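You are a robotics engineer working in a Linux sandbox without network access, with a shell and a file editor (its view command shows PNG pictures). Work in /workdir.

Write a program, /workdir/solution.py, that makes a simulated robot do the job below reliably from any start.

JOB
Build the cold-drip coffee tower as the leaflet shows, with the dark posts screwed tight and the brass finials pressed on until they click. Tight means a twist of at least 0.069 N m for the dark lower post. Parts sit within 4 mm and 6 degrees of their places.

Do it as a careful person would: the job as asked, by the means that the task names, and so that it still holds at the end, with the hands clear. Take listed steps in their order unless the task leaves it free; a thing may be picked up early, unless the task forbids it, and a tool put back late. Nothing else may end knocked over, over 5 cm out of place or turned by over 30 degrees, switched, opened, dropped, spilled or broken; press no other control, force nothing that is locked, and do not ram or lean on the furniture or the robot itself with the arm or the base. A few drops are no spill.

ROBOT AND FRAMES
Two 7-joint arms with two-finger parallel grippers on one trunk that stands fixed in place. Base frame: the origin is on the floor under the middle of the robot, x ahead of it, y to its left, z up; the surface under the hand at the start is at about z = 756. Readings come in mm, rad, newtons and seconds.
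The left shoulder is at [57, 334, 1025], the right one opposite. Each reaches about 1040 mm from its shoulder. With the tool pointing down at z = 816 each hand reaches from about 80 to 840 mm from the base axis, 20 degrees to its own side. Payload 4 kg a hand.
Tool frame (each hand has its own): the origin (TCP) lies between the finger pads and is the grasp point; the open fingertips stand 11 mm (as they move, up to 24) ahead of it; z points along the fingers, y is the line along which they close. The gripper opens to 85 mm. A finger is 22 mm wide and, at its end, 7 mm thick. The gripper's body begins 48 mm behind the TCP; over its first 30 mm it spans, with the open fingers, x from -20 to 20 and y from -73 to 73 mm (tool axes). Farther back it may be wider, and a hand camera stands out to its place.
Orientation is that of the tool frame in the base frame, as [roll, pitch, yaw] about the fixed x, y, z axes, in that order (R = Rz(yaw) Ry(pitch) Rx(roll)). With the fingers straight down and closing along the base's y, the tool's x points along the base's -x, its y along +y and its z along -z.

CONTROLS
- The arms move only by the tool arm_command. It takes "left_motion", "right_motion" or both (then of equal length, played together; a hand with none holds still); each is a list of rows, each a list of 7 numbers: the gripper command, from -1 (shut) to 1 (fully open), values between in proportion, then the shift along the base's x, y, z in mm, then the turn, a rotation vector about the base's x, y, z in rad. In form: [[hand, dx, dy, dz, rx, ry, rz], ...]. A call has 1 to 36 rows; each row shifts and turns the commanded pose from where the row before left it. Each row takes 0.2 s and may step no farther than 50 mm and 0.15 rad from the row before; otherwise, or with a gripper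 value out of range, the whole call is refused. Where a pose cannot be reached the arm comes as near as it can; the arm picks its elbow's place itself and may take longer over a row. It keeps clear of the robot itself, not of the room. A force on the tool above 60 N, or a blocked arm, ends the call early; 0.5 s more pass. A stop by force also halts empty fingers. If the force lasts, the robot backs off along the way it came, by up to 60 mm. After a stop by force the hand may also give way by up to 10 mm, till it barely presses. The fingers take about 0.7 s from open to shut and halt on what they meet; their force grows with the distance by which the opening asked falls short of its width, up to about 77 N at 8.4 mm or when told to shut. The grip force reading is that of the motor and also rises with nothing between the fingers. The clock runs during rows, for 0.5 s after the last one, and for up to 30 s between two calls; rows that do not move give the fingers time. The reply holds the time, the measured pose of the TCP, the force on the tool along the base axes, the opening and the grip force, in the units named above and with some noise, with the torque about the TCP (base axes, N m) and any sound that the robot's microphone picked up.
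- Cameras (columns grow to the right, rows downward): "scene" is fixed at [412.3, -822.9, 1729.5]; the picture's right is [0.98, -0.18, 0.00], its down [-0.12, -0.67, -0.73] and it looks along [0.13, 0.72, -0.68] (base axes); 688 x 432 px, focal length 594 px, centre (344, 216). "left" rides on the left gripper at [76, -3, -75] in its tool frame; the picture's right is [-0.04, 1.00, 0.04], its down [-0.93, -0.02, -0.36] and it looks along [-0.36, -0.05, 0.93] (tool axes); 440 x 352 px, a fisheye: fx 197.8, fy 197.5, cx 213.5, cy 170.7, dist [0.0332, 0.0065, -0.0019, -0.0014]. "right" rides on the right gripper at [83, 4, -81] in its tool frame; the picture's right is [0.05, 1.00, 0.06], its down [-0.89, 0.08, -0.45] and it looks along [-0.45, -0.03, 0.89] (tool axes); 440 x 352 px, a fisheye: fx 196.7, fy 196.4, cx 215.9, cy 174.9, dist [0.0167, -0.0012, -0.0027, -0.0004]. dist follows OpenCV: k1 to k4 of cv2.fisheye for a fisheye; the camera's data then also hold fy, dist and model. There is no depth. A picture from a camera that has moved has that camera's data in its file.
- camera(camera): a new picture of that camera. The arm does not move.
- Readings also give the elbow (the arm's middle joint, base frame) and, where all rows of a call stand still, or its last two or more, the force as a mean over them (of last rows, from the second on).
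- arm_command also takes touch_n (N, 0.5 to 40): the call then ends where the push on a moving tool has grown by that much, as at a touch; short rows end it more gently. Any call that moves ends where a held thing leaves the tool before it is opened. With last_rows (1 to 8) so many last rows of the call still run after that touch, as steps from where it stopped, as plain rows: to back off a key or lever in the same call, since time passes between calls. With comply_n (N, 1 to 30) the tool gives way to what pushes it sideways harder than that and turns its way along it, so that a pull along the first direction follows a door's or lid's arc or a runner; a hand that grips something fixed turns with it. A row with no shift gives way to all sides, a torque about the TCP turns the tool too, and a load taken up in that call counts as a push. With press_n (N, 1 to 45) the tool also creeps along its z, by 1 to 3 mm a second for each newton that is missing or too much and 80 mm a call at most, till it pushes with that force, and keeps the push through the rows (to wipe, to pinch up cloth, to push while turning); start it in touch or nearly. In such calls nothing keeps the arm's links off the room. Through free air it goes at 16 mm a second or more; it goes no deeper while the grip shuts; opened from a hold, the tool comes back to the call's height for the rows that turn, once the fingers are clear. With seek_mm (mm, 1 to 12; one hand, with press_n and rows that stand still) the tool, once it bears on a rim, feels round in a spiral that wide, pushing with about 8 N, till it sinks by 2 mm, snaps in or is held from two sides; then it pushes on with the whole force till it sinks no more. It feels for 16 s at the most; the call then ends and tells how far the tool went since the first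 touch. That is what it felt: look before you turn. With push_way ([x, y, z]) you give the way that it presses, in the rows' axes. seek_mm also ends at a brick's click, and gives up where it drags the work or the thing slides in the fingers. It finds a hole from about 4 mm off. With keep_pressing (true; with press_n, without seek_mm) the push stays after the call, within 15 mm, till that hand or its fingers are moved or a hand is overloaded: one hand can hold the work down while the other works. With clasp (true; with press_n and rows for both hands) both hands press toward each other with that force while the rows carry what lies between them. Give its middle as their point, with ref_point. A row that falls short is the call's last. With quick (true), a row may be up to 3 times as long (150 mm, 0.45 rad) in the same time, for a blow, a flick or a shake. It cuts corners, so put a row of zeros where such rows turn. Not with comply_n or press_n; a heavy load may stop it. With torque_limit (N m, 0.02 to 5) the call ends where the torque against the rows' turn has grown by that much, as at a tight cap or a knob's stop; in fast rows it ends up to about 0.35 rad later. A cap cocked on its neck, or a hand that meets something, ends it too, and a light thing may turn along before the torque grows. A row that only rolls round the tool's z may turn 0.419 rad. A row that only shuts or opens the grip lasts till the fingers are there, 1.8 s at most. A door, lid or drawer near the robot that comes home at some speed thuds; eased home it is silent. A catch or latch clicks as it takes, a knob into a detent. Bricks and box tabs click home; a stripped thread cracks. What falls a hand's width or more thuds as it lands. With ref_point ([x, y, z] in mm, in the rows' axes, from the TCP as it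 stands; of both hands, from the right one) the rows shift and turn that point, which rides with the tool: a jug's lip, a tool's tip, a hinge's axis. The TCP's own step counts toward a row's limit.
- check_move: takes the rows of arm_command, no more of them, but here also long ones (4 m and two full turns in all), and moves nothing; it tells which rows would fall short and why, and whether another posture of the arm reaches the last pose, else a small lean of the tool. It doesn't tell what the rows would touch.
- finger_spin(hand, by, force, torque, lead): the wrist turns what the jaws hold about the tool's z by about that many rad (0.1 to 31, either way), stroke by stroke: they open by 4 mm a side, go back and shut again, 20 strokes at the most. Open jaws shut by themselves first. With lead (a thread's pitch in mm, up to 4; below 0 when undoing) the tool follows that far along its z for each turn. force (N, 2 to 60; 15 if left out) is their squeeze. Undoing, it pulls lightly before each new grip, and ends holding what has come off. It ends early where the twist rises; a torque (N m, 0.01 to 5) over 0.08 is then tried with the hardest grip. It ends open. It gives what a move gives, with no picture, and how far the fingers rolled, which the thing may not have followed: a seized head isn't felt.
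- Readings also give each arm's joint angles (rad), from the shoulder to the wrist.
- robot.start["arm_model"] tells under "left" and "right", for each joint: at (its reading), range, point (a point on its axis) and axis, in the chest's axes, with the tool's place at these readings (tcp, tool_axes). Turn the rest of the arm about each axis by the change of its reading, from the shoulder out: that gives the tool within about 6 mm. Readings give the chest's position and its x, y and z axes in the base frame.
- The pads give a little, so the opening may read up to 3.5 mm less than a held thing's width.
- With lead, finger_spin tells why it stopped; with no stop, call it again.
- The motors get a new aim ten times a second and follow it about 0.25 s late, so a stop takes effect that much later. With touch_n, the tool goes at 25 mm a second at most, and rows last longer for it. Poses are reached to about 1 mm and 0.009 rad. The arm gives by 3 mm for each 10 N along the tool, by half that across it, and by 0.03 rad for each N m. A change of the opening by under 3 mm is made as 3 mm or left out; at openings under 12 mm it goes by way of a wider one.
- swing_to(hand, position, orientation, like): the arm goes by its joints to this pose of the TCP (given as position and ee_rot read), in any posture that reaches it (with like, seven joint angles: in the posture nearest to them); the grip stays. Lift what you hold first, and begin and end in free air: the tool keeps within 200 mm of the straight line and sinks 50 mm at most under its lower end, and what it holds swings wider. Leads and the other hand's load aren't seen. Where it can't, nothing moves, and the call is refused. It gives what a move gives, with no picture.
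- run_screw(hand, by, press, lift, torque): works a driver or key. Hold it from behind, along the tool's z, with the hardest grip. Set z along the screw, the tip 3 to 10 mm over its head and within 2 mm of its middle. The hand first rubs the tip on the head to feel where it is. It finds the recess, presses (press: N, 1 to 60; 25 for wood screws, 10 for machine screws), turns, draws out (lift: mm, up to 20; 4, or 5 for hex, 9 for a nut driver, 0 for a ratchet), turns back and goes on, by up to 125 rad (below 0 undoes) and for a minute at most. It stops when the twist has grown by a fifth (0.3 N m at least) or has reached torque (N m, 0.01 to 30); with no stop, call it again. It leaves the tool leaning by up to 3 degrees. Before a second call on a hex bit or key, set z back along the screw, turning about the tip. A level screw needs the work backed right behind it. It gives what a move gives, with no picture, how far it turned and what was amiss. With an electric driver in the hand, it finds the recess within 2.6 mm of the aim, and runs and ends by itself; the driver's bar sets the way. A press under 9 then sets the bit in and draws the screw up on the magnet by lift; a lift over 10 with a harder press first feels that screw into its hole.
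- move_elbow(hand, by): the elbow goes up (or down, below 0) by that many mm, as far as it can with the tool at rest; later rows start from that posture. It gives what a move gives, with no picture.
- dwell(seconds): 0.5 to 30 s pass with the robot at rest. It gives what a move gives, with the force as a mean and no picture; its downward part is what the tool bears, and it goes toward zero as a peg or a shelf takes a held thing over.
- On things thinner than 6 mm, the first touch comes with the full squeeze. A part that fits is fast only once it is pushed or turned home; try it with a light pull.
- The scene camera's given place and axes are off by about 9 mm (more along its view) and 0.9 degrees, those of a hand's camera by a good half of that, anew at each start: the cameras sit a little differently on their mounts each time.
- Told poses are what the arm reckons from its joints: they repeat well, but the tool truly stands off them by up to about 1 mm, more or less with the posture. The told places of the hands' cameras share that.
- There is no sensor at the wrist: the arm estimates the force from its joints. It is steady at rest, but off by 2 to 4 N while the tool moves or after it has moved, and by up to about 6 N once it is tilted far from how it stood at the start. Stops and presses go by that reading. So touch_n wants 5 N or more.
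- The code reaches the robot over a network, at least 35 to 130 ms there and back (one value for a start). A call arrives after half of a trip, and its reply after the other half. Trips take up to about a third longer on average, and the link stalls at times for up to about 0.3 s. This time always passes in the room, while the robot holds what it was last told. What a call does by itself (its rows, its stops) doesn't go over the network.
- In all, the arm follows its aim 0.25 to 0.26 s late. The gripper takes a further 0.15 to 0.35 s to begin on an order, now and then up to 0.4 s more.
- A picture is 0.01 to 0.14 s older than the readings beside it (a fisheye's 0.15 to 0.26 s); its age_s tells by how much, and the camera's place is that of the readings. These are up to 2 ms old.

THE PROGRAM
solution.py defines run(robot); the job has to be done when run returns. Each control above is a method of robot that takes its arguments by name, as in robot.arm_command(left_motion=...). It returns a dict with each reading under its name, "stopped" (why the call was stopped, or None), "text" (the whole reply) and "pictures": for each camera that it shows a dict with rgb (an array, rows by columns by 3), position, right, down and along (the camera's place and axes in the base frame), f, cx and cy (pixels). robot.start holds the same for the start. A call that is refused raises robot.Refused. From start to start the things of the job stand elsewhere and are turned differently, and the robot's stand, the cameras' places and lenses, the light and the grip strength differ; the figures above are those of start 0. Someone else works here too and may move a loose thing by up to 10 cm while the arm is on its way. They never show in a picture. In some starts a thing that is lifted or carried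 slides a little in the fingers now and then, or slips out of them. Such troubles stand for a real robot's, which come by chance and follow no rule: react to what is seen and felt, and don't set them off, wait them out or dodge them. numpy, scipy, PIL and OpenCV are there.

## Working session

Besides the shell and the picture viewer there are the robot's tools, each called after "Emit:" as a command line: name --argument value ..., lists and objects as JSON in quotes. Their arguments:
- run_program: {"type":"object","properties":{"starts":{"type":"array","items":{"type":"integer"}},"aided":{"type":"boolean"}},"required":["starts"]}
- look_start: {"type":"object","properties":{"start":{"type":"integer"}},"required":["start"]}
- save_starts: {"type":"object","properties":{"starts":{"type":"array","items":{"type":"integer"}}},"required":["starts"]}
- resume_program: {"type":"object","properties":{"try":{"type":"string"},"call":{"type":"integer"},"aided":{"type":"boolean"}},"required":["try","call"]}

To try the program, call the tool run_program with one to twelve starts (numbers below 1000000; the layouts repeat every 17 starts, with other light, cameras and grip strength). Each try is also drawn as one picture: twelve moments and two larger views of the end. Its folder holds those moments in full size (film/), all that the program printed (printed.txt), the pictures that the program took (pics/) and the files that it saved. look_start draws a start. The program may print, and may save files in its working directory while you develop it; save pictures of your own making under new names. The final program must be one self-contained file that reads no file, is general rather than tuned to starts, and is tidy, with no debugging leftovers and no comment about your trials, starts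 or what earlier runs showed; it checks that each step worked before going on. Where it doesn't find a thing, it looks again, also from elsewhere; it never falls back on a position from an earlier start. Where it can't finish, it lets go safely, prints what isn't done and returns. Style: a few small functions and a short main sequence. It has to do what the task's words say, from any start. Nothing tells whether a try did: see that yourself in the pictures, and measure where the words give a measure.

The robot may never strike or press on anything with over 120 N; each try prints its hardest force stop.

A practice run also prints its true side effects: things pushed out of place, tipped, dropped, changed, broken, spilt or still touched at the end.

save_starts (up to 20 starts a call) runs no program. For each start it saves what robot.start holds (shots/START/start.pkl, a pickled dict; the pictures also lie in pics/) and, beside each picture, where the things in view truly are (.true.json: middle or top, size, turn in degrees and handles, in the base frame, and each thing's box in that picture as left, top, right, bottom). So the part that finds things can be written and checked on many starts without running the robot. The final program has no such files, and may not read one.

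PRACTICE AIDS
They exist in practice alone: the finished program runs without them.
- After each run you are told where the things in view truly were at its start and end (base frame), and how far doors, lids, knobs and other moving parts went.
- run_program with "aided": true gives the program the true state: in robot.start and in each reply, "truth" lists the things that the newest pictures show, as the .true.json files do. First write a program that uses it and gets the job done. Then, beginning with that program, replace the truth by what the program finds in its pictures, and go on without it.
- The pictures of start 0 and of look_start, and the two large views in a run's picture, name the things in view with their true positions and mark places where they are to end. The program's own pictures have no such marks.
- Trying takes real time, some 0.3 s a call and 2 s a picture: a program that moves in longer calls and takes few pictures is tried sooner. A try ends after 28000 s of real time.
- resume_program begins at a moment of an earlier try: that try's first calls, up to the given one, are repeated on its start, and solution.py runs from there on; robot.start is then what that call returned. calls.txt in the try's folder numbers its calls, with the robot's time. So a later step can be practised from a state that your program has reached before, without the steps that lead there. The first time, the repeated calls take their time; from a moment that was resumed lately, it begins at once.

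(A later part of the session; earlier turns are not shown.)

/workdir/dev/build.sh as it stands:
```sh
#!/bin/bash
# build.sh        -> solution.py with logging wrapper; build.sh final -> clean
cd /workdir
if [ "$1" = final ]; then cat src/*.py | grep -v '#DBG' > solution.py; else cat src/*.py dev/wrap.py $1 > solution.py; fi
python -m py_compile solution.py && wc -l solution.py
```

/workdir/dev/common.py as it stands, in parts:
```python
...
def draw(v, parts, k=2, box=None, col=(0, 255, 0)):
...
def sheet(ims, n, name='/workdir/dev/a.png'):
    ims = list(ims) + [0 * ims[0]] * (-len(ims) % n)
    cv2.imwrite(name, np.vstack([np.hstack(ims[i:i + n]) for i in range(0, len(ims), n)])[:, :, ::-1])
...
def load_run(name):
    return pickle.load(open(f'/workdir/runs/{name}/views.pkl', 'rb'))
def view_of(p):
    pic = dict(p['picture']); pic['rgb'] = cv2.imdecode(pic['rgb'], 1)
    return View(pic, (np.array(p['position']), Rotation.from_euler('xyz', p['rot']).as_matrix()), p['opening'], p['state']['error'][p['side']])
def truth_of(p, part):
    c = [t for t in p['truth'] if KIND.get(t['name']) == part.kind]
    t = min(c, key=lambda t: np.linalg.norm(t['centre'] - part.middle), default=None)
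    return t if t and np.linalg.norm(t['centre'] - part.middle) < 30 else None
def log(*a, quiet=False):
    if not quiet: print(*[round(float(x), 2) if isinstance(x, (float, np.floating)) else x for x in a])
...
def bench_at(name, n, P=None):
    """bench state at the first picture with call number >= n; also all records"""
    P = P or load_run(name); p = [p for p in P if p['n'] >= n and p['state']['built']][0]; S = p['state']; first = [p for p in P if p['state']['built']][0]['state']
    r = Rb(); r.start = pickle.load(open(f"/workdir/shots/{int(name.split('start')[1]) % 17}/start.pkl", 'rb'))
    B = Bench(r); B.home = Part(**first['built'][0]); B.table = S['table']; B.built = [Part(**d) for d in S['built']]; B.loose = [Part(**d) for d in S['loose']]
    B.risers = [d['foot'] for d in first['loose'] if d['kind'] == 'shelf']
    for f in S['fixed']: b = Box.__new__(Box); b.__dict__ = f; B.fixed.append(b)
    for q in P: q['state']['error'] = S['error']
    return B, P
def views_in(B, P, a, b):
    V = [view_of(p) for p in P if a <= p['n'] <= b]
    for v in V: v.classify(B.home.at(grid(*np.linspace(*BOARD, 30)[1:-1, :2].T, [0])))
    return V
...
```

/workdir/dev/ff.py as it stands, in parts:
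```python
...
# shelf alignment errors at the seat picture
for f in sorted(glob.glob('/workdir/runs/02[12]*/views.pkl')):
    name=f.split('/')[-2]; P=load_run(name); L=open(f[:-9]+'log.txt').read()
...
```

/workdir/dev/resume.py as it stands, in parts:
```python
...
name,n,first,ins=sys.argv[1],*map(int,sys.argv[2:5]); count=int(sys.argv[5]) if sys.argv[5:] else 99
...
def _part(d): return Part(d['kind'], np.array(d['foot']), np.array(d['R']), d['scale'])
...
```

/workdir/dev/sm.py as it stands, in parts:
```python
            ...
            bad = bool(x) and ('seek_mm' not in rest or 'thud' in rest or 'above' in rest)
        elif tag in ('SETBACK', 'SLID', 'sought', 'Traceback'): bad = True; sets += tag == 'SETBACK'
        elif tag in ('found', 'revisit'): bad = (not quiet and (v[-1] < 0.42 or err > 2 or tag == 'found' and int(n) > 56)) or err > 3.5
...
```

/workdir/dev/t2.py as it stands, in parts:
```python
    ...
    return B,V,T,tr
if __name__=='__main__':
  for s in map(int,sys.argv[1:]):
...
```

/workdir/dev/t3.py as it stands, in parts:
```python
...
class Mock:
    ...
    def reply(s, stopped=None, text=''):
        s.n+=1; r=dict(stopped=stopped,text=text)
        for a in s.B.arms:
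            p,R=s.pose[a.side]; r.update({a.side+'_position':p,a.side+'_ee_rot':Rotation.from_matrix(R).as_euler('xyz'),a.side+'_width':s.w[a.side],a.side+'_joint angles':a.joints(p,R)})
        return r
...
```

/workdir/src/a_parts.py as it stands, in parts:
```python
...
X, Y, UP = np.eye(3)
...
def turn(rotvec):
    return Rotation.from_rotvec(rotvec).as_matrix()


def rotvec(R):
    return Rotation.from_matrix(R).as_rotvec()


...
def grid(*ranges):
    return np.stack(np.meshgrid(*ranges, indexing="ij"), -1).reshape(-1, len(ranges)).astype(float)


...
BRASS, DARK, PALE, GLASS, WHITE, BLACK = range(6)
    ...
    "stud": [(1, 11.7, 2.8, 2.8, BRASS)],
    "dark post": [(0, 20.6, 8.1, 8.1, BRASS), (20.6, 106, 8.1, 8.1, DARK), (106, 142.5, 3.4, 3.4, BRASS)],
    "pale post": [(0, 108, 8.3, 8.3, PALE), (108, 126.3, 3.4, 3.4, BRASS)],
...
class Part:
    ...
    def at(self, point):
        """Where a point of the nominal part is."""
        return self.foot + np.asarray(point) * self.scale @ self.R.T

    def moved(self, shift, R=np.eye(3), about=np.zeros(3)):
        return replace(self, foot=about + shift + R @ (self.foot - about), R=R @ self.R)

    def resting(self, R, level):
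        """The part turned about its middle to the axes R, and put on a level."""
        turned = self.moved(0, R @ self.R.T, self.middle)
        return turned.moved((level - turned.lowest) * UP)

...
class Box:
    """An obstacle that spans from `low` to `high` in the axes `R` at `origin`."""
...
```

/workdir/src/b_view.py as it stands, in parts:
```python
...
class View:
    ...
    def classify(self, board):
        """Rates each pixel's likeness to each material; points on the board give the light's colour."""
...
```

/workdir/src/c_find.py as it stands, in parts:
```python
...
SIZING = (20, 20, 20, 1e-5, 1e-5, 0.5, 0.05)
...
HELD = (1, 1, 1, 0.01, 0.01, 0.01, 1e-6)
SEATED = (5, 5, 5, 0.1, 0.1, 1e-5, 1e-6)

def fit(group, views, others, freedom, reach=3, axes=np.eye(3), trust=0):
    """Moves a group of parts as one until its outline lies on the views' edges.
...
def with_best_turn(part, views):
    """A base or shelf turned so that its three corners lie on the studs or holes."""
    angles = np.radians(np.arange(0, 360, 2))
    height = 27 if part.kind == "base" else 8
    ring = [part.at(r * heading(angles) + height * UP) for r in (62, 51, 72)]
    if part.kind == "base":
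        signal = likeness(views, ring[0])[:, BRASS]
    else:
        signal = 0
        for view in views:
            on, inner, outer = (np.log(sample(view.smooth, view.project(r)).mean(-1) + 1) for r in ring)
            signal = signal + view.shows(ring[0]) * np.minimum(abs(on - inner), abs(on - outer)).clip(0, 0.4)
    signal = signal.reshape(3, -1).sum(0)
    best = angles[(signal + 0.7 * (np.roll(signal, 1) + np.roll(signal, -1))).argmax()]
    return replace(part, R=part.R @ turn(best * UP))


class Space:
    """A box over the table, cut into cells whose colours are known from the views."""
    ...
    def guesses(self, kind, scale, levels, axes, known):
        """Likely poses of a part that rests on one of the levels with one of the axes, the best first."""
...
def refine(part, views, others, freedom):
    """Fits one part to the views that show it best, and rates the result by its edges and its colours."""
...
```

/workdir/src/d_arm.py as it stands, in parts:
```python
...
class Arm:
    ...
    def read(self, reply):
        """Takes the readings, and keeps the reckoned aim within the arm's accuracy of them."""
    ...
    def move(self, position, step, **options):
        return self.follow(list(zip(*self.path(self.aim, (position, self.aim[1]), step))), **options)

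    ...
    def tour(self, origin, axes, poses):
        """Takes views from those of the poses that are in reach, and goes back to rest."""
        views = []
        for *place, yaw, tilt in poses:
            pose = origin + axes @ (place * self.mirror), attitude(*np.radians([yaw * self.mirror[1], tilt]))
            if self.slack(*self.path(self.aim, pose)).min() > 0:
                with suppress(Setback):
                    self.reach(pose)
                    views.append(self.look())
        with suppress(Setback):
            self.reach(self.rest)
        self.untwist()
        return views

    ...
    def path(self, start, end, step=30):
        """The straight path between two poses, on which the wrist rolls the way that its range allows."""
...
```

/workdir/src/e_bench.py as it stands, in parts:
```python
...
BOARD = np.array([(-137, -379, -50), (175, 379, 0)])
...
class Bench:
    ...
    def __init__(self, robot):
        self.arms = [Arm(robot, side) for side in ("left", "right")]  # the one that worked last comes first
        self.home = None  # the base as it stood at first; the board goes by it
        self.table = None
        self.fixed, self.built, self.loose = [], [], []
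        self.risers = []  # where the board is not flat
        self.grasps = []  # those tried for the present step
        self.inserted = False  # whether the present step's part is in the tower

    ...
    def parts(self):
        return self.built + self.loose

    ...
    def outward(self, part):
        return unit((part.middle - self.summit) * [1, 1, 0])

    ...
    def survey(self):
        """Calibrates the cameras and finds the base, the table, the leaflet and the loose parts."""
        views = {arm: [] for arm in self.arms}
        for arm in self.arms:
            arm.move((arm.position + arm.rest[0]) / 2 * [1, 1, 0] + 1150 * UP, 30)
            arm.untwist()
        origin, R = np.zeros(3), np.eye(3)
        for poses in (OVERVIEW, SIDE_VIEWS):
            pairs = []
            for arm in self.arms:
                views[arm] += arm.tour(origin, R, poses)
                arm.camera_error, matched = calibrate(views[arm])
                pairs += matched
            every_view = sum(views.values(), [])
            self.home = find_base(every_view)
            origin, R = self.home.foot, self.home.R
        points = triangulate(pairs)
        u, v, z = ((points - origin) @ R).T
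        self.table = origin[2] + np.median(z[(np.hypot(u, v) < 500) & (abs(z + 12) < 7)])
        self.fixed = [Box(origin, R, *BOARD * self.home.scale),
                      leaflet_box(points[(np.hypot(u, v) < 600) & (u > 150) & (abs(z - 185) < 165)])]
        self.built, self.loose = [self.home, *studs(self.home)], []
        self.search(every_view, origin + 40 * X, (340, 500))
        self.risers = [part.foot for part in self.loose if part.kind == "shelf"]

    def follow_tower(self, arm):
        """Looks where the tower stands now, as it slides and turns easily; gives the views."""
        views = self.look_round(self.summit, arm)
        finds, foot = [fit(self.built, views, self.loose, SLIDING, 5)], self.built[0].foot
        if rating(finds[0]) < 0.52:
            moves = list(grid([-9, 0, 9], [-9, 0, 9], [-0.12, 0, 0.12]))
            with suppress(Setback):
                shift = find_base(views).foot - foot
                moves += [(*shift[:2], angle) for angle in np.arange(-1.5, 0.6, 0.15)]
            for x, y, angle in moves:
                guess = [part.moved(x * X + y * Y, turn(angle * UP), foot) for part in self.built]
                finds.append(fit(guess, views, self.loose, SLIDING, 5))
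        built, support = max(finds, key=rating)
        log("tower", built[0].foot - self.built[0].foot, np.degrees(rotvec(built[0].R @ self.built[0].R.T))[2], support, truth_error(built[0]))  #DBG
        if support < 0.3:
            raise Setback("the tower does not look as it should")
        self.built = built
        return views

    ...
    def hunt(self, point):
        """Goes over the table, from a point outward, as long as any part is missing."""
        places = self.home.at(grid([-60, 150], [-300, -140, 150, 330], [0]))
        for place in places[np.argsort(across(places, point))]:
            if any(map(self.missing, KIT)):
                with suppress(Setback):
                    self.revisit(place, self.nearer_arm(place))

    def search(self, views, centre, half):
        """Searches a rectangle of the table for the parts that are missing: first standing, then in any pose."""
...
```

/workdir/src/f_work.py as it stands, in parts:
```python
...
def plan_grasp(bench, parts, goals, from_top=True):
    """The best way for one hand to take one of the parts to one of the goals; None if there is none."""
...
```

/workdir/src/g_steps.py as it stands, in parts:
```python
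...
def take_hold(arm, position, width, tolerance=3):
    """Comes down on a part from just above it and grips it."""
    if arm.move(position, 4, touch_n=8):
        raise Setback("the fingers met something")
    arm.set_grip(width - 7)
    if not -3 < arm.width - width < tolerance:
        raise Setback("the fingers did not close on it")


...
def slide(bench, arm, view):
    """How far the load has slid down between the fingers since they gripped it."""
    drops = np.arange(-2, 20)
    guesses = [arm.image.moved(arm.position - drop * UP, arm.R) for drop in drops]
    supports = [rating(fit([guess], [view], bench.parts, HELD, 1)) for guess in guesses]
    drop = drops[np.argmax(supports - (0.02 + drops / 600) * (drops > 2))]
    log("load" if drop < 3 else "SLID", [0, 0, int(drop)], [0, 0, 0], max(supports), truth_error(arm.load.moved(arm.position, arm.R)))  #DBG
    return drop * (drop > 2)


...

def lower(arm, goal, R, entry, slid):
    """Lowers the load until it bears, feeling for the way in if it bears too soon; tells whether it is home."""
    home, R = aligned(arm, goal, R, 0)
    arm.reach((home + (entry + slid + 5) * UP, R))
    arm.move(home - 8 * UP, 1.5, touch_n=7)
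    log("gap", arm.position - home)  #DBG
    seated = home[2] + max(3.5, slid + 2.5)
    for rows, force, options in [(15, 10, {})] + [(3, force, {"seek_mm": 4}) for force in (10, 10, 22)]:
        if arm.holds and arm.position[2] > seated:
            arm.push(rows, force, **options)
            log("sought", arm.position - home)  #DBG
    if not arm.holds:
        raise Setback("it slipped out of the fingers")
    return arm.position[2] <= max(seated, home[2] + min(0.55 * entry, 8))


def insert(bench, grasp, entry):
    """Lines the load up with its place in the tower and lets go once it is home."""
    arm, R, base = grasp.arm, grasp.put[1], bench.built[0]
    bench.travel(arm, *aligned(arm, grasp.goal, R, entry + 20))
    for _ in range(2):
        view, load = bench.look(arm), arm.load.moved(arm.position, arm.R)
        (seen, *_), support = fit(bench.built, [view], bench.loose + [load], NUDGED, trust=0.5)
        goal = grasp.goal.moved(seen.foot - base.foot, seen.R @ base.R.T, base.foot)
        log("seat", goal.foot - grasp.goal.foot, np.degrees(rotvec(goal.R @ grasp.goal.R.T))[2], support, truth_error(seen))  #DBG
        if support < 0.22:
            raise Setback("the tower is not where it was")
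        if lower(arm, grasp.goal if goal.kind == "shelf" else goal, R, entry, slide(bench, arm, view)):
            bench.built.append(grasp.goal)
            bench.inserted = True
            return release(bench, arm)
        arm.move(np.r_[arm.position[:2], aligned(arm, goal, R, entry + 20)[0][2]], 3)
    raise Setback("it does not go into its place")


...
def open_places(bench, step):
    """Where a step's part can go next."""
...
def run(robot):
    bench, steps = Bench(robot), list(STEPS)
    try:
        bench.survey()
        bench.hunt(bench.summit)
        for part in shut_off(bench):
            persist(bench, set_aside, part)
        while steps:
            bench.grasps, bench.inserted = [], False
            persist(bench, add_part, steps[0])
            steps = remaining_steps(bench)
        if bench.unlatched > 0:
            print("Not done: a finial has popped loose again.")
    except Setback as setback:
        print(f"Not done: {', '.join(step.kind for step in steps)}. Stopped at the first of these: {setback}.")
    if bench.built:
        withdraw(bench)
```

View /workdir/dev/a.png

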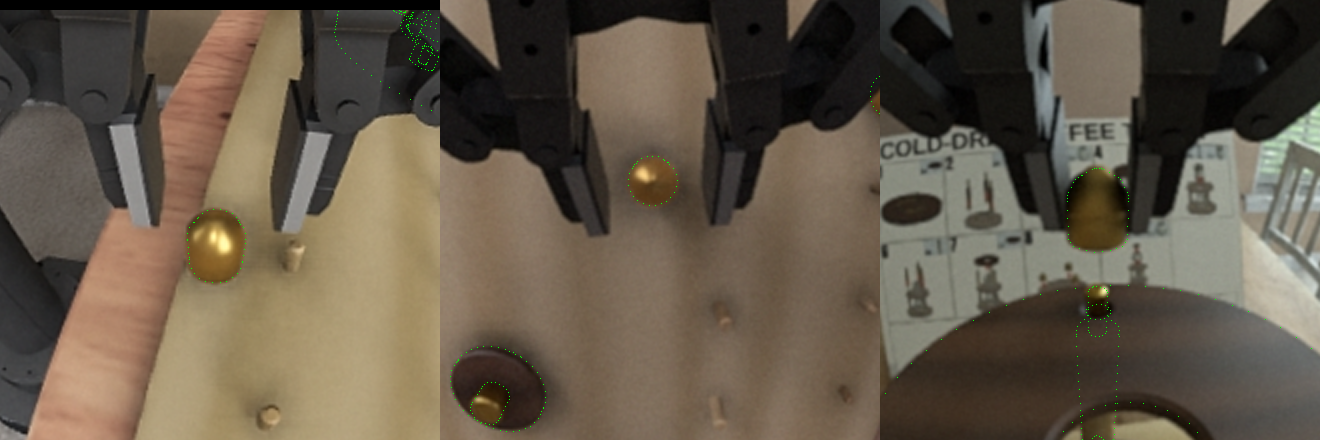

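```bash
cd /workdir && cat > dev/fh.py <<'E'
from common import *
import os
def cases():
    if os.path.exists('/tmp/loads.pkl'): return pickle.load(open('/tmp/loads.pkl','rb'))
    out=[]
    for f in sorted(glob.glob('/workdir/runs/02[12]*/views.pkl')):
        name=f.split('/')[-2]; P=load_run(name)
        for i,p in enumerate(P):
            if p['state']['load'][p['side']] and not P[i-1]['state']['load'][p['side']] and P[i+1]['state']['load'][p['side']]: out.append((name,p,P[i+1]))
    pickle.dump(out,open('/tmp/loads.pkl','wb')); return out
def prep(p):
    v=view_of(p); S=p['state']; b=Part(**S['built'][0]); v.classify(b.at(grid(*np.linspace(*BOARD, 30)[1:-1, :2].T, [0])))
    return v,Part(**S['load'][p['side']]).moved(*v.tool),[Part(**d) for d in S['built']+S['loose']]
if __name__=='__main__':
  w=lambda a:(a+60)%120-60
  for name,p,q in cases():
    if p['state']['load'][p['side']]['kind']!='shelf': continue
    v,s,others=prep(p); v2,s2,others2=prep(q); F=(1,1,3,.03,.03,.1,1e-6)
    (im,),_=fit([s],[v],others,(1,1,1,.01,.01,.03,1e-6)); y0=np.degrees(rotvec(s.R.T@im.R)[2]); im=im.moved(-v.tool[0]@v.tool[1],v.tool[1].T).moved(*v2.tool)
    drops=np.arange(-2,20); sup=[fit([im.moved(-d*UP)],[v2],others2,HELD,1)[1] for d in drops]; d=drops[np.argmax(sup)]
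    finds=[fit([replace(im,R=im.R@turn(a*UP)).moved(-d*UP)],[v2],others2,F,3) for a in np.arange(-.21,.22,.07)]
    (seen,),sc=max(finds,key=rating); t,t2=truth_of(p,s),truth_of(q,s2)
    ty=[w(t['yaw']+90-np.degrees(rotvec(s.R)[2])) for t,s in((t,s),(t2,s2))]
    r=np.degrees(rotvec(seen.R@im.R.T))
    if abs(r[2])>.6 or d>2 or abs(y0)>.8 or np.hypot(*r[:2])>1.5: print(name[2:],q['n'],d,round(max(sup),2),'->',round(sc,2),((seen.foot-im.foot)@v2.tool[1]).round(1),(r@v2.tool[1]*[1,1,-1]).round(1),'y0',round(y0,1),'T',np.round(ty,1),((t2['centre']-s2.middle)@v2.tool[1]-(t['centre']-s.middle)@v.tool[1]).round(1),t2['tilt'])
E
python dev/fh.py
```

```text
1_start28 392 0 0.48 -> 0.55 [0.1 0.  0. ] [ 0.3 -0.2 -0.8] y0 0.4 T [0.  0.1] [-0.  -0.4  0.7] 0
1_start30 423 0 0.53 -> 0.56 [0.2 0.  0.2] [-0.1 -0.1  0. ] y0 -0.8 T [-1.  -0.8] [ 1.5 -0.7  0.1] 0
1_start31 262 0 0.51 -> 0.56 [0.1 0.2 0.1] [ 0.4 -0.3  0.8] y0 -0.5 T [-0.2  0.3] [-0.  -0.2 -0.6] 0
1_start31 418 0 0.53 -> 0.56 [0.2 0.4 0. ] [ 0.1 -0.  -0.3] y0 0.9 T [-0.1  0.3] [-0.6  0.6  0.3] 0
1_start33 407 0 0.5 -> 0.53 [-0.   0.5  0.4] [ 0.2 -0.3  0.2] y0 1.0 T [0.8 0.7] [ 0.8 -0.  -0.3] 0
2_start36 277 0 0.54 -> 0.55 [0.2 0.4 0.1] [ 0.2  0.3 -0. ] y0 -1.0 T [-0.7 -0.5] [-1.1  0.2  0.4] 0
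2_start37 292 0 0.53 -> 0.54 [-0.   0.2  0. ] [-0.  -0.1  0.2] y0 -0.9 T [-0.7 -0.3] [0.4 0.7 0.2] 0
2_start38 413 1 0.43 -> 0.51 [0.2 0.6 0.4] [ 0.  -0.1 -0.3] y0 -0.8 T [-1.  -0.6] [-0.2 -0.   0.2] 0
2_start40 473 4 0.51 -> 0.56 [-0.1  0.2  4.2] [-0.2 -1.3 -0.4] y0 0.1 T [-0.2 -0.7] [ 0.7 -1.   4. ] 1
2_start41 412 1 0.49 -> 0.54 [ 0.4 -0.1  0.9] [-0.3 -0.1  0.1] y0 0.9 T [1.4 0.4] [ 0.9 -0.7  0.4] 0
2_start44 273 2 0.38 -> 0.5 [-0.1  0.2  1.7] [ 0.8 -0.3  4. ] y0 0.0 T [0.3 4.7] [-0.2  0.1  1.7] 0
2_start48 417 0 0.52 -> 0.55 [-0.2 -0.3 -0.1] [ 0.1 -0.1 -0.2] y0 1.5 T [1.  0.7] [ 0.5  0.9 -0.8] 0
2_start51 418 9 0.36 -> 0.4 [ 0.1 -0.   9.3] [ 0.6 -0.5  0.8] y0 0.0 T [ 0.9 -0.3] [ 0.6 -0.3  6. ] 2
```

```bash
cd /workdir && cat > dev/fi.py <<'E'
from fh import *
C=cases(); print(len(C))
for name,p,q in C:
    tool=lambda p:(np.array(p['position']),Rotation.from_euler('xyz',p['rot']).as_matrix())
    s,s2=[Part(**x['state']['load'][x['side']]).moved(*tool(x)) for x in (p,q)]; t,t2=truth_of(p,s),truth_of(q,s2)
    if not(t and t2): continue
    d=(t2['centre']-s2.middle)@tool(q)[1]-(t['centre']-s.middle)@tool(p)[1]
    dy=(t2['yaw']-t['yaw']-np.degrees(rotvec(s2.R@s.R.T)[2])+180)%360-180
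    if abs(d[2])>2.2 or np.linalg.norm(d)>3.5 or t2['tilt']>=2 or (abs(dy)>2.5 and t['tilt']<3): print(name[2:],q['n'],s.kind,d.round(1),'tilt',t['tilt'],t2['tilt'],'yaw',round(dy,1),'tooltilt',round(np.degrees(np.arccos(-tool(q)[1][2,2]))))
E
cd dev; python fi.py
```

```text
402
1_start29 205 carafe [-0.  -0.2 -0.6] tilt 0 0 yaw -6.6 tooltilt 0
1_start30 70 dark post [-0.1  0.1  0.7] tilt 1 1 yaw 3.6 tooltilt 0
1_start31 230 funnel [ 0.5 -1.   0.1] tilt 22 3 yaw 1.0 tooltilt 30
1_start32 258 funnel [-2.8 -0.2 -0. ] tilt 0 2 yaw 3.1 tooltilt 15
1_start32 316 chamber [ 0.2  0.  16.6] tilt 0 0 yaw -0.2 tooltilt 0
1_start32 501 finial [ 0.2  0.6 -0.9] tilt 0 0 yaw -3.4 tooltilt 0
1_start33 435 finial [-0.1 -0.4 -0.4] tilt 93 4 yaw -76.9 tooltilt 90
1_start34 202 carafe [-0.1  0.4  4.4] tilt 0 0 yaw -4.4 tooltilt 0
1_start34 486 finial [1.1 0.1 0.1] tilt 0 2 yaw -3.3 tooltilt 45
2_start36 218 carafe [ 2.8 -0.4 12.4] tilt 0 1 yaw 0.2 tooltilt 15
2_start36 497 finial [-1.   0.4 -1.1] tilt 0 3 yaw 0.1 tooltilt 45
2_start39 237 funnel [-0.3  0.2 -0.4] tilt 23 2 yaw -1.5 tooltilt 15
2_start40 348 pale post [-1.4 -0.2  2.5] tilt 0 1 yaw -2.9 tooltilt 15
2_start40 473 shelf [ 0.7 -1.   4. ] tilt 0 1 yaw -0.5 tooltilt 0
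2_start44 173 dark post [-0.5  0.6  0.1] tilt 0 0 yaw 2.8 tooltilt 15
2_start44 217 carafe [-0.5  0.4  1.5] tilt 0 0 yaw -3.7 tooltilt 0
2_start44 273 shelf [-0.2  0.1  1.7] tilt 0 0 yaw 4.4 tooltilt 0
2_start45 68 finial [ 1.1 -0.3 -0.8] tilt 0 0 yaw -2.8 tooltilt 0
2_start45 414 pale post [ 0.4 -0.2  2.2] tilt 0 1 yaw -2.9 tooltilt 15
2_start48 230 funnel [ 1.1 -0.2 -0.7] tilt 21 3 yaw -0.2 tooltilt 30
2_start51 114 dark post [-0.5 -0.6 -0.3] tilt 0 0 yaw 2.7 tooltilt 15
2_start51 418 shelf [ 0.6 -0.3  6. ] tilt 0 2 yaw -1.1 tooltilt 0
```

```bash
cd /workdir && python - <<'E'
import re,glob
for f in sorted(glob.glob('/workdir/runs/0[12]*/log.txt')):
    if f.split('/')[-2]<'015': continue
    kind='';seq=[]
    for l in list(open(f))+[' == x left']:
        if ' == ' in l or '] gap' in l:
            if len(seq)>2: print(f.split('/')[-2],kind,' '.join(seq))
            seq=[]
        if ' == ' in l: kind=re.split(' left| right',l.split('== ')[1])[0]
        m=re.search(r'\] (gap|sought) (.*)',l)
        if m: seq.append(re.sub(' +',' ',m.group(2)))
E
cat > dev/fj.py <<'E'
from common import *
B,P=bench_at('022_start44',298); V=views_in(B,P,297,302); print(len(V),B.built[0].foot)
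for view in V: view.classify(grid(np.arange(450, 720, 15), np.arange(-300, 350, 15), [765]))
space = Space(V, (250, -450, 740), (850, 450, 820))
for g in itertools.islice(space.guesses("base", 1.02, [755, 770], UP[None], []), 6):
    b,s=refine(g,V,[],SIZING); print(g.foot,b.foot,b.scale,s)
E
python dev/fj.py
```

```text
017_start1 carafe [ 0.8 0.7 10.7] [ 1.4 0.6 10.6] [ 1.4 0.2 10.3] [ 1.2 -0.5 10.3]
017_start1 carafe [-0.4 0. 7. ] [0.6 0.2 6.3] [0.9 0.3 6.1] [ 0.9 -0.2 6.1]
017_start16 funnel [ 1.1 -0.6 4.1] [ 1.5 -0.6 3.7] [ 1.4 -1. 3.4]
017_start5 pale post [ 0. -0.4 34.2] [ 1. 4.8 24.2] [ 2.7 1.6 17.8] [ 1.6 -1. 3.6]
017_start6 filter [0.7 0.3 4.6] [ 1.2 -0.3 3.5] [ 1.4 -0.7 2.3]
017_start6 lid [-0.2 0.1 6.4] [ 0.1 -0.5 6.3] [ 0.1 -1.2 6.3] [ 0.4 -1.1 6. ]
021_start24 shelf [-0.1 0.4 35.1] [ 0. 0.6 34.8] [-0.8 0.8 0.4]
021_start26 pale post [-0.2 -0.8 29.1] [ 0.8 -1.1 29. ] [-0.6 1.3 -0. ]
021_start33 shelf [-0.3 -0.1 35.4] [-0.5 -0.4 35. ] [-0.9 0.9 -0. ]
022_start36 finial [ 0.9 -0. 8.3] [ 0.9 -0.3 8.2] [-3.8 1.4 -0.6]
022_start44 shelf [-0.1 -0.3 40.4] [ 0.1 -0.4 40.3] [ 2.3 4.9 27.4] [ 0.9 7.7 23.3] [ 0.5 14.6 22.9]
022_start44 shelf [-0.3 0.1 46. ] [ 0.9 1.7 44.9] [ 0.8 0.7 120.1] [ 1.2 0.6 39.5] [ 3.5 -0.9 37.9]
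3 [546.81 -76.33 775.41]
[522.   -54.   765.92] [518.06 -55.23 774.82] 1.0011991670935119 0.43256823842386144
[642.   122.   750.92] [639.21 102.84 779.14] 0.9083833866055453 0.36508600676253794
[494.   222.   750.92] [494.59 201.28 778.87] 0.9054999939716465 0.31082842891945517
[518.    98.   765.92] [527.21  95.67 763.83] 0.9874936342636598 0.13808608229935238
[566.    98.   765.92] [568.47 114.66 754.19] 1.1141561753028646 0.12512755494170266
[398.   154.   765.92] [389.31 158.1  763.95] 1.0317996589707172 0.060841189208279044
```

```bash
cd /workdir && cat > /tmp/e6.py <<'E'
import sys; sys.path.insert(0,'/workdir/dev'); from ed import *
B('''            with suppress(Setback):
                shift = find_base''','''            for x, y, angle in moves''','''            space = Space(views, foot - [220, 220, 10], foot + [220, 220, 40])
            for base in itertools.islice(space.guesses("base", self.home.scale, foot[2:], UP[None], self.loose), 2):
                moves += [(*(base.foot - foot)[:2], angle) for angle in np.arange(-1.05, 1, 0.15)]
''')
S('''    if arm.move(position, 4, touch_n=8):
''','''    if arm.move(position, 4, touch_n=8) and arm.position[2] > position[2] + 2:
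''')
S('''        self.risers = [part.foot for part in self.loose if part.kind == "shelf"]
''','''        self.hunt(origin)
        self.risers = [part.foot for part in self.loose if part.kind == "shelf"]
        self.fixed += [replace(part, kind="peg") for part in self.loose if "post" in part.kind and part.upright]
''')
S('''        bench.hunt(bench.summit)
''','')
S('''finds the base, the table, the leaflet and the loose parts."""''','''finds the base, the table, the leaflet, the loose parts and the posts' pegs."""''')
S('''    "dark post": [(0, 20.6''','''    "peg": [(0, 10, 2.8, 2.8, PALE)],
    "dark post": [(0, 20.6''')
S('''        self.fixed, self.built, self.loose = [], [], []
''','''        self.fixed = []  # the board first, then the leaflet and the pegs
        self.built, self.loose = [], []
''')
S('''    """How far the load has slid down between the fingers since they gripped it."""''','''    """How far the load has slid down between the fingers since they gripped it; notes how a shelf has turned."""''')
S('''    return drop * (drop > 2)
''','''    if arm.load.kind == "shelf":
        image = arm.image.moved(arm.position - drop * UP, arm.R)
        finds = [fit([image.spun(angle)], [view], bench.parts, SLIPPING) for angle in np.linspace(-0.28, 0.28, 9)]
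        (seen,), _ = max(finds, key=rating)
        angle = rotvec(image.R.T @ seen.R)[2]
        log("TURNED" if abs(angle) > 0.015 else "turned", np.degrees(angle), _)  #DBG
        if abs(angle) > 0.015:
            arm.load, arm.image = arm.load.spun(angle), arm.image.spun(angle)
    return drop * (drop > 2)
''')
S('''    def resting(self''','''    def spun(self, angle):
        return replace(self, R=self.R @ turn(angle * UP))

    def resting(self''')
S('''    best = angles[(signal + 0.7 * (np.roll(signal, 1) + np.roll(signal, -1))).argmax()]
    return replace(part, R=part.R @ turn(best * UP))
''','''    return part.spun(angles[(signal + 0.7 * (np.roll(signal, 1) + np.roll(signal, -1))).argmax()])
''')
S('''SEATED = (''','''SLIPPING = (1, 1, 3, 0.03, 0.03, 0.1, 1e-6)
SEATED = (''')
S('''def lower(arm, goal, R, entry, slid):''','''def lower(arm, goal, R, entry, slid, seeks=3):''')
S('''for force in (10, 10, 22)]:''','''for force in (10, 10, 22)[:seeks]]:''')
S('''    for _ in range(2):
        view, load''','''    for seeks in (0, 1, 3) if grasp.goal.kind == "shelf" else (3, 3):  # feeling round with a shelf can drag the tower
        view, load''')
S('''entry, slide(bench, arm, view)):''','''entry, slide(bench, arm, view), seeks):''')
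E
python /tmp/e6.py; sed -i "s/('SETBACK', 'SLID',/('SETBACK', 'SLID', 'TURNED',/" dev/sm.py; cat > dev/fj.py <<'E'
from common import *
B,P=bench_at('022_start44',298); V=views_in(B,P,297,302); B.look_round=lambda *a:V; t=time.time(); B.follow_tower(B.arms[0]); print(time.time()-t)
E
python dev/fj.py
```

```text
tower [-28.64  20.85  -0.  ] -18.41 0.6 
21.419400930404663
```

```bash
cd /workdir && cat > dev/fk.py <<'E'
from fh import *
want={('021_start32',316),('021_start34',202),('022_start36',218),('022_start36',497),('022_start37',73),('022_start40',473),('022_start51',418)}
ims=[]
for name,p,q in cases():
    if (name,q['n']) not in want: continue
    v,s,others=prep(p); v2,s2,others2=prep(q)
    (im0,),s0=fit([s],[v],others,HELD); im=im0.moved(-v.tool[0]@v.tool[1],v.tool[1].T).moved(*v2.tool)
    print(name,s.kind,round(s0,2),(100*np.array([fit([im.moved(-d*UP)],[v2],others2,HELD,1)[1] for d in range(-2,20)])).round().astype(int))
    if s.kind=='finial': ims+=[draw(v,[im0],3,(s.middle,150)),draw(v2,[im],3,(s2.middle,150))]
sheet(ims,4)
E
cd dev; python fk.py
```

```text
021_start32 chamber 0.56 [20 21 21 19 18 17 21 27 32 30 24 21 23 24 28 32 39 51 58 46 33 29]
021_start34 carafe 0.56 [31 35 39 44 46 50 59 57 46 42 38 34 32 29 28 27 26 25 25 25 23 23]
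022_start36 carafe 0.46 [18 18 16 16 16 21 20 18 16 17 21 25 28 37 42 31 28 24 18 17 15 15]
022_start36 finial 0.47 [ 6  8  8  8 12 13 17 20 23 24 25 25 24 22 20 16 13 10  8  7  8  8]
022_start37 finial 0.24 [ 2  3  3  3  4  5  5  5  6  7  7  7  8  8  9  9 10 11 11 11 12 12]
022_start40 shelf 0.55 [18 20 24 24 28 40 50 47 35 25 25 25 26 26 22 19 17 15 14 14 13 12]
022_start51 shelf 0.52 [17 16 17 20 23 27 30 31 26 27 35 36 31 27 25 25 22 19 16 15 14 13]
```

View /workdir/dev/a.png

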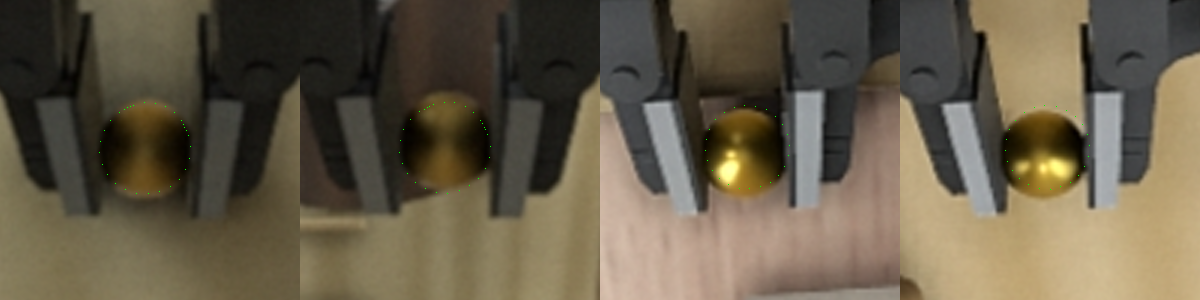

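```bash
cd /workdir && cat > /tmp/e7.py <<'E'
import sys; sys.path.insert(0,'/workdir/dev'); from ed import *
S('''    return drop * (drop > 2)
''','''    return drop if drop > 2 and max(supports) > 0.3 else 0
''')
S('''    seated = home[2] + max(3.5, slid + 2.5)
''','''    seated, clicks = home[2] + max(3.5, slid + 2.5), arm.clicks
''')
S('''        if arm.holds and arm.position[2] > seated:''','''        if arm.holds and arm.position[2] > seated and arm.clicks == clicks:''')
S('''    return arm.position[2] <= max(seated''','''    return arm.clicks > clicks or arm.position[2] <= max(seated''')
S('''        self.camera_error, self.aim, self.heard = np.zeros(6), None, ""
''','''        self.camera_error, self.aim = np.zeros(6), None
        self.clicks = 0  # those heard so far, less the pops of fits that came apart
''')
S('''        self.heard += "".join(re.findall("heard:(.*)", reply["text"]))
''','''        heard = " ".join(re.findall("heard:(.*)", reply["text"]))
        self.clicks += len(re.findall("snap|click", heard)) - heard.count("pop")
''')
B('''        heard = "".join(arm.heard''','''    def surroundings''','''        return sum(part.kind == "finial" for part in self.built) - sum(arm.clicks for arm in self.arms)

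''')
E
python /tmp/e7.py; cat dev/resume.py; cd dev; python t3.py 022_start41 022_start44 | cut -c1-700
```

```text
# resume.py run n first_step inserted [count]: solution.py that goes on from the state at the first picture >= n
from common import *
import base64, subprocess
name,n,first,ins=sys.argv[1],*map(int,sys.argv[2:5]); count=int(sys.argv[5]) if sys.argv[5:] else 99
B,P=bench_at(name,n); p=[p for p in P if p['n']>=n][0]
lens={q['side']:(np.array(q['picture']['position'])-q['position'])@Rotation.from_euler('xyz',q['rot']).as_matrix() for q in P}
def plain(x): return {k:plain(v) for k,v in x.items()} if isinstance(x,dict) else [plain(v) for v in x] if isinstance(x,(list,tuple)) else np.asarray(x).tolist() if isinstance(x,(np.ndarray,np.generic)) else x
D=plain(dict(S=p['state'],home=B.home.__dict__,risers=B.risers,lens=lens,side=p['side'],rest={a.side:a.rest[0] for a in B.arms}))
open('/tmp/res.py','w').write(f'''
_D = {D!r}
def _part(d): return Part(d['kind'], np.array(d['foot']), np.array(d['R']), d['scale'])
def _run(robot):
    robot.start['pictures'] = {{k: dict(position=np.zeros(3), along=X) for k in ('scene', 'left', 'right')}}
    bench = Bench(robot); S = _D['S']
    for a in bench.arms: a.lens = np.array(_D['lens'][a.side]); a.camera_error = np.array(S['error'][a.side]); a.rest = np.array(_D['rest'][a.side]), a.rest[1]; a.grip = a.opening = min(85, max(a.width, 30))
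    if _D['side'] == 'right': bench.arms.reverse()
    bench.home, bench.table, bench.risers = _part(_D['home']), S['table'], list(map(np.array, _D['risers']))
    bench.built, bench.loose = list(map(_part, S['built'])), list(map(_part, S['loose']))
    for f in S['fixed']: b = Box.__new__(Box); b.__dict__ = {{k: np.array(v) for k, v in f.items()}}; bench.fixed.append(b)
    try:
        for k, step in enumerate(STEPS[{first}:][:{count}]):
            bench.grasps, bench.inserted = [], bool({ins}) and k == 0
            persist(bench, add_part, step)
    except Setback as s: print('NOT DONE', s)
    withdraw(bench)
''')
subprocess.run(['/workdir/dev/build.sh','/tmp/res.py'])
022_start41 dark:l0/0.1o25 dark:l0/0.3o25 dark:l15/0.2o25 cara:l0/0.3o15 funn:r15/1.5o15 shel:l0/0.5o15 cham:l15/0.3o15 filt:r45/3.8o14 pale:l15/0.2o25 pale:l15/0.2o25 pale:l15/0.3o25 shel:l0/0.4o15 fini:l0/3.1o12 fini:l0/3.1o12 fini:l45/4.8o13 glob:l15/0.3o15 lid:r30/2.7o12 | 346 calls 4208 rows 174 pics 52 s
022_start44 ASIDEfin:r45/6.4o9 dark:r0/0.1o25 dark:r0/0.2o25 dark:r15/0.2o25 cara:r0/0.3o15 funn:r0/1.3o15 shel:l0/0.5o15 cham:r15/0.2o25 filt:r15/3.4o11 pale:r0/0.2o25 pale:r15/0.2o25 pale:r15/0.3o25 shel:l0/0.5o15 fini:r0/3.0o11 fini:r0/3.2o12 fini:r0/3.9o12 glob:l30/0.4o16 lid:r15/2.3o11 | 365 calls 4379 rows 183 pics 57 s
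```

```bash
cd /workdir && cat > /tmp/e8.py <<'E'
import sys; sys.path.insert(0,'/workdir/dev'); from ed import *
B('''        places = open_places(future, step)
''','''    return list(filter(found.get''','''        for part in future.loose:
            if part.kind == step.kind and part not in found:
                nearer = copy.copy(future)
                nearer.built = [built.moved(10 * bench.outward(part)) for built in future.built]
                grasp = plan_grasp(nearer, [part], open_places(nearer, step))
                found[part] = not grasp or grasp.cost > 6
        future.built = future.built + open_places(future, step)[:1]
''')
E
python /tmp/e8.py; python - <<'E'
s=open('/workdir/dev/common.py').read()
s=s.replace("for f in S['fixed']: b = Box.__new__(Box);","for f in S['fixed']: b = object.__new__(Part if 'kind' in f else Box);").replace("[p for p in P if p['n'] >= n and p['state']['built']][0]","[p for p in P if p['n'] >= n and p['state']['built']][0]")
s=s.replace("    for q in P: q['state']","    if len(B.fixed) == 2: B.fixed += [replace(Part(**d), kind='peg') for d in first['loose'] if 'post' in d['kind']]\n    for q in P: q['state']")
open('/workdir/dev/common.py','w').write(s)
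s=open('/workdir/dev/resume.py').read()
s=s.replace("bench.fixed.append(b)","bench.fixed.append(_part(f) if 'kind' in f else b)").replace("    try:\n","    bench.arms[0].clicks = sum(p.kind == 'finial' for p in bench.built) - ({ins} and bench.built[-1].kind == 'finial')\n    try:\n")
open('/workdir/dev/resume.py','w').write(s)
E
(cd dev; python t3.py 022_start{35,36,37,38,39,40,41,44} > /tmp/o1.txt 2>&1 & python t3.py 022_start{45,48,51} 021_start{25,26,29,30,32,33} > /tmp/o2.txt 2>&1; wait); cat /tmp/o1.txt /tmp/o2.txt | sed -E 's/ dark:.* shel:[^ ]*//'
```

```text
022_start35 fini:l0/3.2o12 fini:l0/3.9o12 fini:r45/4.2o13 glob:l15/0.3o15 lid:r45/2.8o14 | 343 calls 4147 rows 171 pics 59 s
022_start36 dark:r0/0.1o24 dark:r15/0.2o24 dark:r15/0.3o24    SLACK -0.12188898365585213
   SLACK -0.12188898662453704
   SLACK -0.12188898068716728
cara:l15/0.4o15 funn:r15/1.9o15 shel:l0/0.5o15 cham:r15/0.2o24 filt:r15/3.6o11 pale:r15/0.2o24 pale:r15/0.4o24 pale:r30/0.4o25 shel:l12/0.5o15 fini:r0/3.7o11 fini:r30/4.5o11 fini:r30/5.4o11 glob:l30/0.5o15 lid:r15/2.6o11 | 360 calls 4533 rows 177 pics 53 s
022_start37 ASIDEfin:l45/4.6o13 fini:r0/2.9o13 fini:l0/3.1o12 fini:l45/4.6o13 glob:l15/0.3o16 lid:r15/2.2o12 | 374 calls 4686 rows 180 pics 68 s
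022_start38 fini:r45/3.7o14 fini:r45/3.8o14 fini:l45/4.0o14 glob:l15/0.3o16 lid:r30/2.3o12 | 354 calls 4449 rows 174 pics 52 s
022_start39 fini:r0/2.5o13 fini:l0/3.2o13 fini:r15/3.9o12 glob:l15/0.3o16 lid:r15/1.9o12 | 362 calls 4505 rows 174 pics 63 s
022_start40 fini:l45/4.0o13 fini:l30/4.2o10 fini:r30/5.3o10 glob:l15/0.3o16 lid:r30/2.4o12 | 350 calls 4343 rows 174 pics 55 s
022_start41 fini:l0/3.1o12 fini:l0/3.1o12 fini:l45/4.8o13 glob:l15/0.3o15 lid:r30/2.7o12 | 346 calls 4208 rows 174 pics 56 s
022_start44 ASIDEfin:r45/6.4o9 fini:r0/3.0o11 fini:r0/3.2o12 fini:r0/3.9o12 glob:l30/0.4o16 lid:r15/2.3o11 | 365 calls 4379 rows 183 pics 57 s
/workdir/src/d_arm.py:58: UserWarning: Gimbal lock detected. Setting third angle to zero since it is not possible to uniquely determine all angles.
  reply = getattr(self.robot, control)(**arguments)
022_start45 fini:r0/2.9o12 fini:r0/3.1o13 fini:r0/3.8o13 glob:l30/0.5o16 lid:r0/1.8o14 | 338 calls 3898 rows 171 pics 59 s
022_start48 fini:r0/2.5o13 fini:r0/3.4o13 fini:r15/3.9o12 glob:l15/0.3o16 lid:r15/1.9o12 | 354 calls 4373 rows 174 pics 67 s
022_start51 fini:r45/3.6o14 fini:r45/3.6o14 fini:r45/3.6o14 glob:l15/0.3o16 lid:l30/2.1o12 | 363 calls 4624 rows 174 pics 61 s
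021_start25 fini:r45/4.3o13 fini:r0/3.3o11 fini:r45/4.2o13 glob:l30/0.5o16 lid:r15/2.4o11 | 355 calls 4323 rows 180 pics 56 s
021_start26 fini:r45/3.9o13 fini:r45/3.9o13 fini:r45/3.9o13 glob:l15/0.4o16 lid:r30/2.4o12 | 362 calls 4614 rows 174 pics 51 s
021_start29 fini:r45/3.6o14 fini:l45/3.7o14 fini:l45/3.9o14 glob:l30/0.5o17 lid:l30/2.1o13 | 355 calls 4515 rows 174 pics 59 s
021_start30 fini:r0/2.9o13 fini:r0/3.5o13 fini:l0/4.4o13 glob:l15/0.3o16 lid:r15/2.4o12 | 357 calls 4423 rows 174 pics 64 s
021_start32 fini:l0/3.0o12 fini:l0/3.1o11 fini:r45/4.0o13 glob:l15/0.3o15 lid:l0/2.0o13 | 344 calls 4099 rows 174 pics 60 s
021_start33 fini:r90/6.3o31 fini:r0/3.0o13 fini:r0/3.2o13 glob:l30/0.5o16 lid:r0/2.0o14 | 348 calls 4130 rows 177 pics 59 s
```

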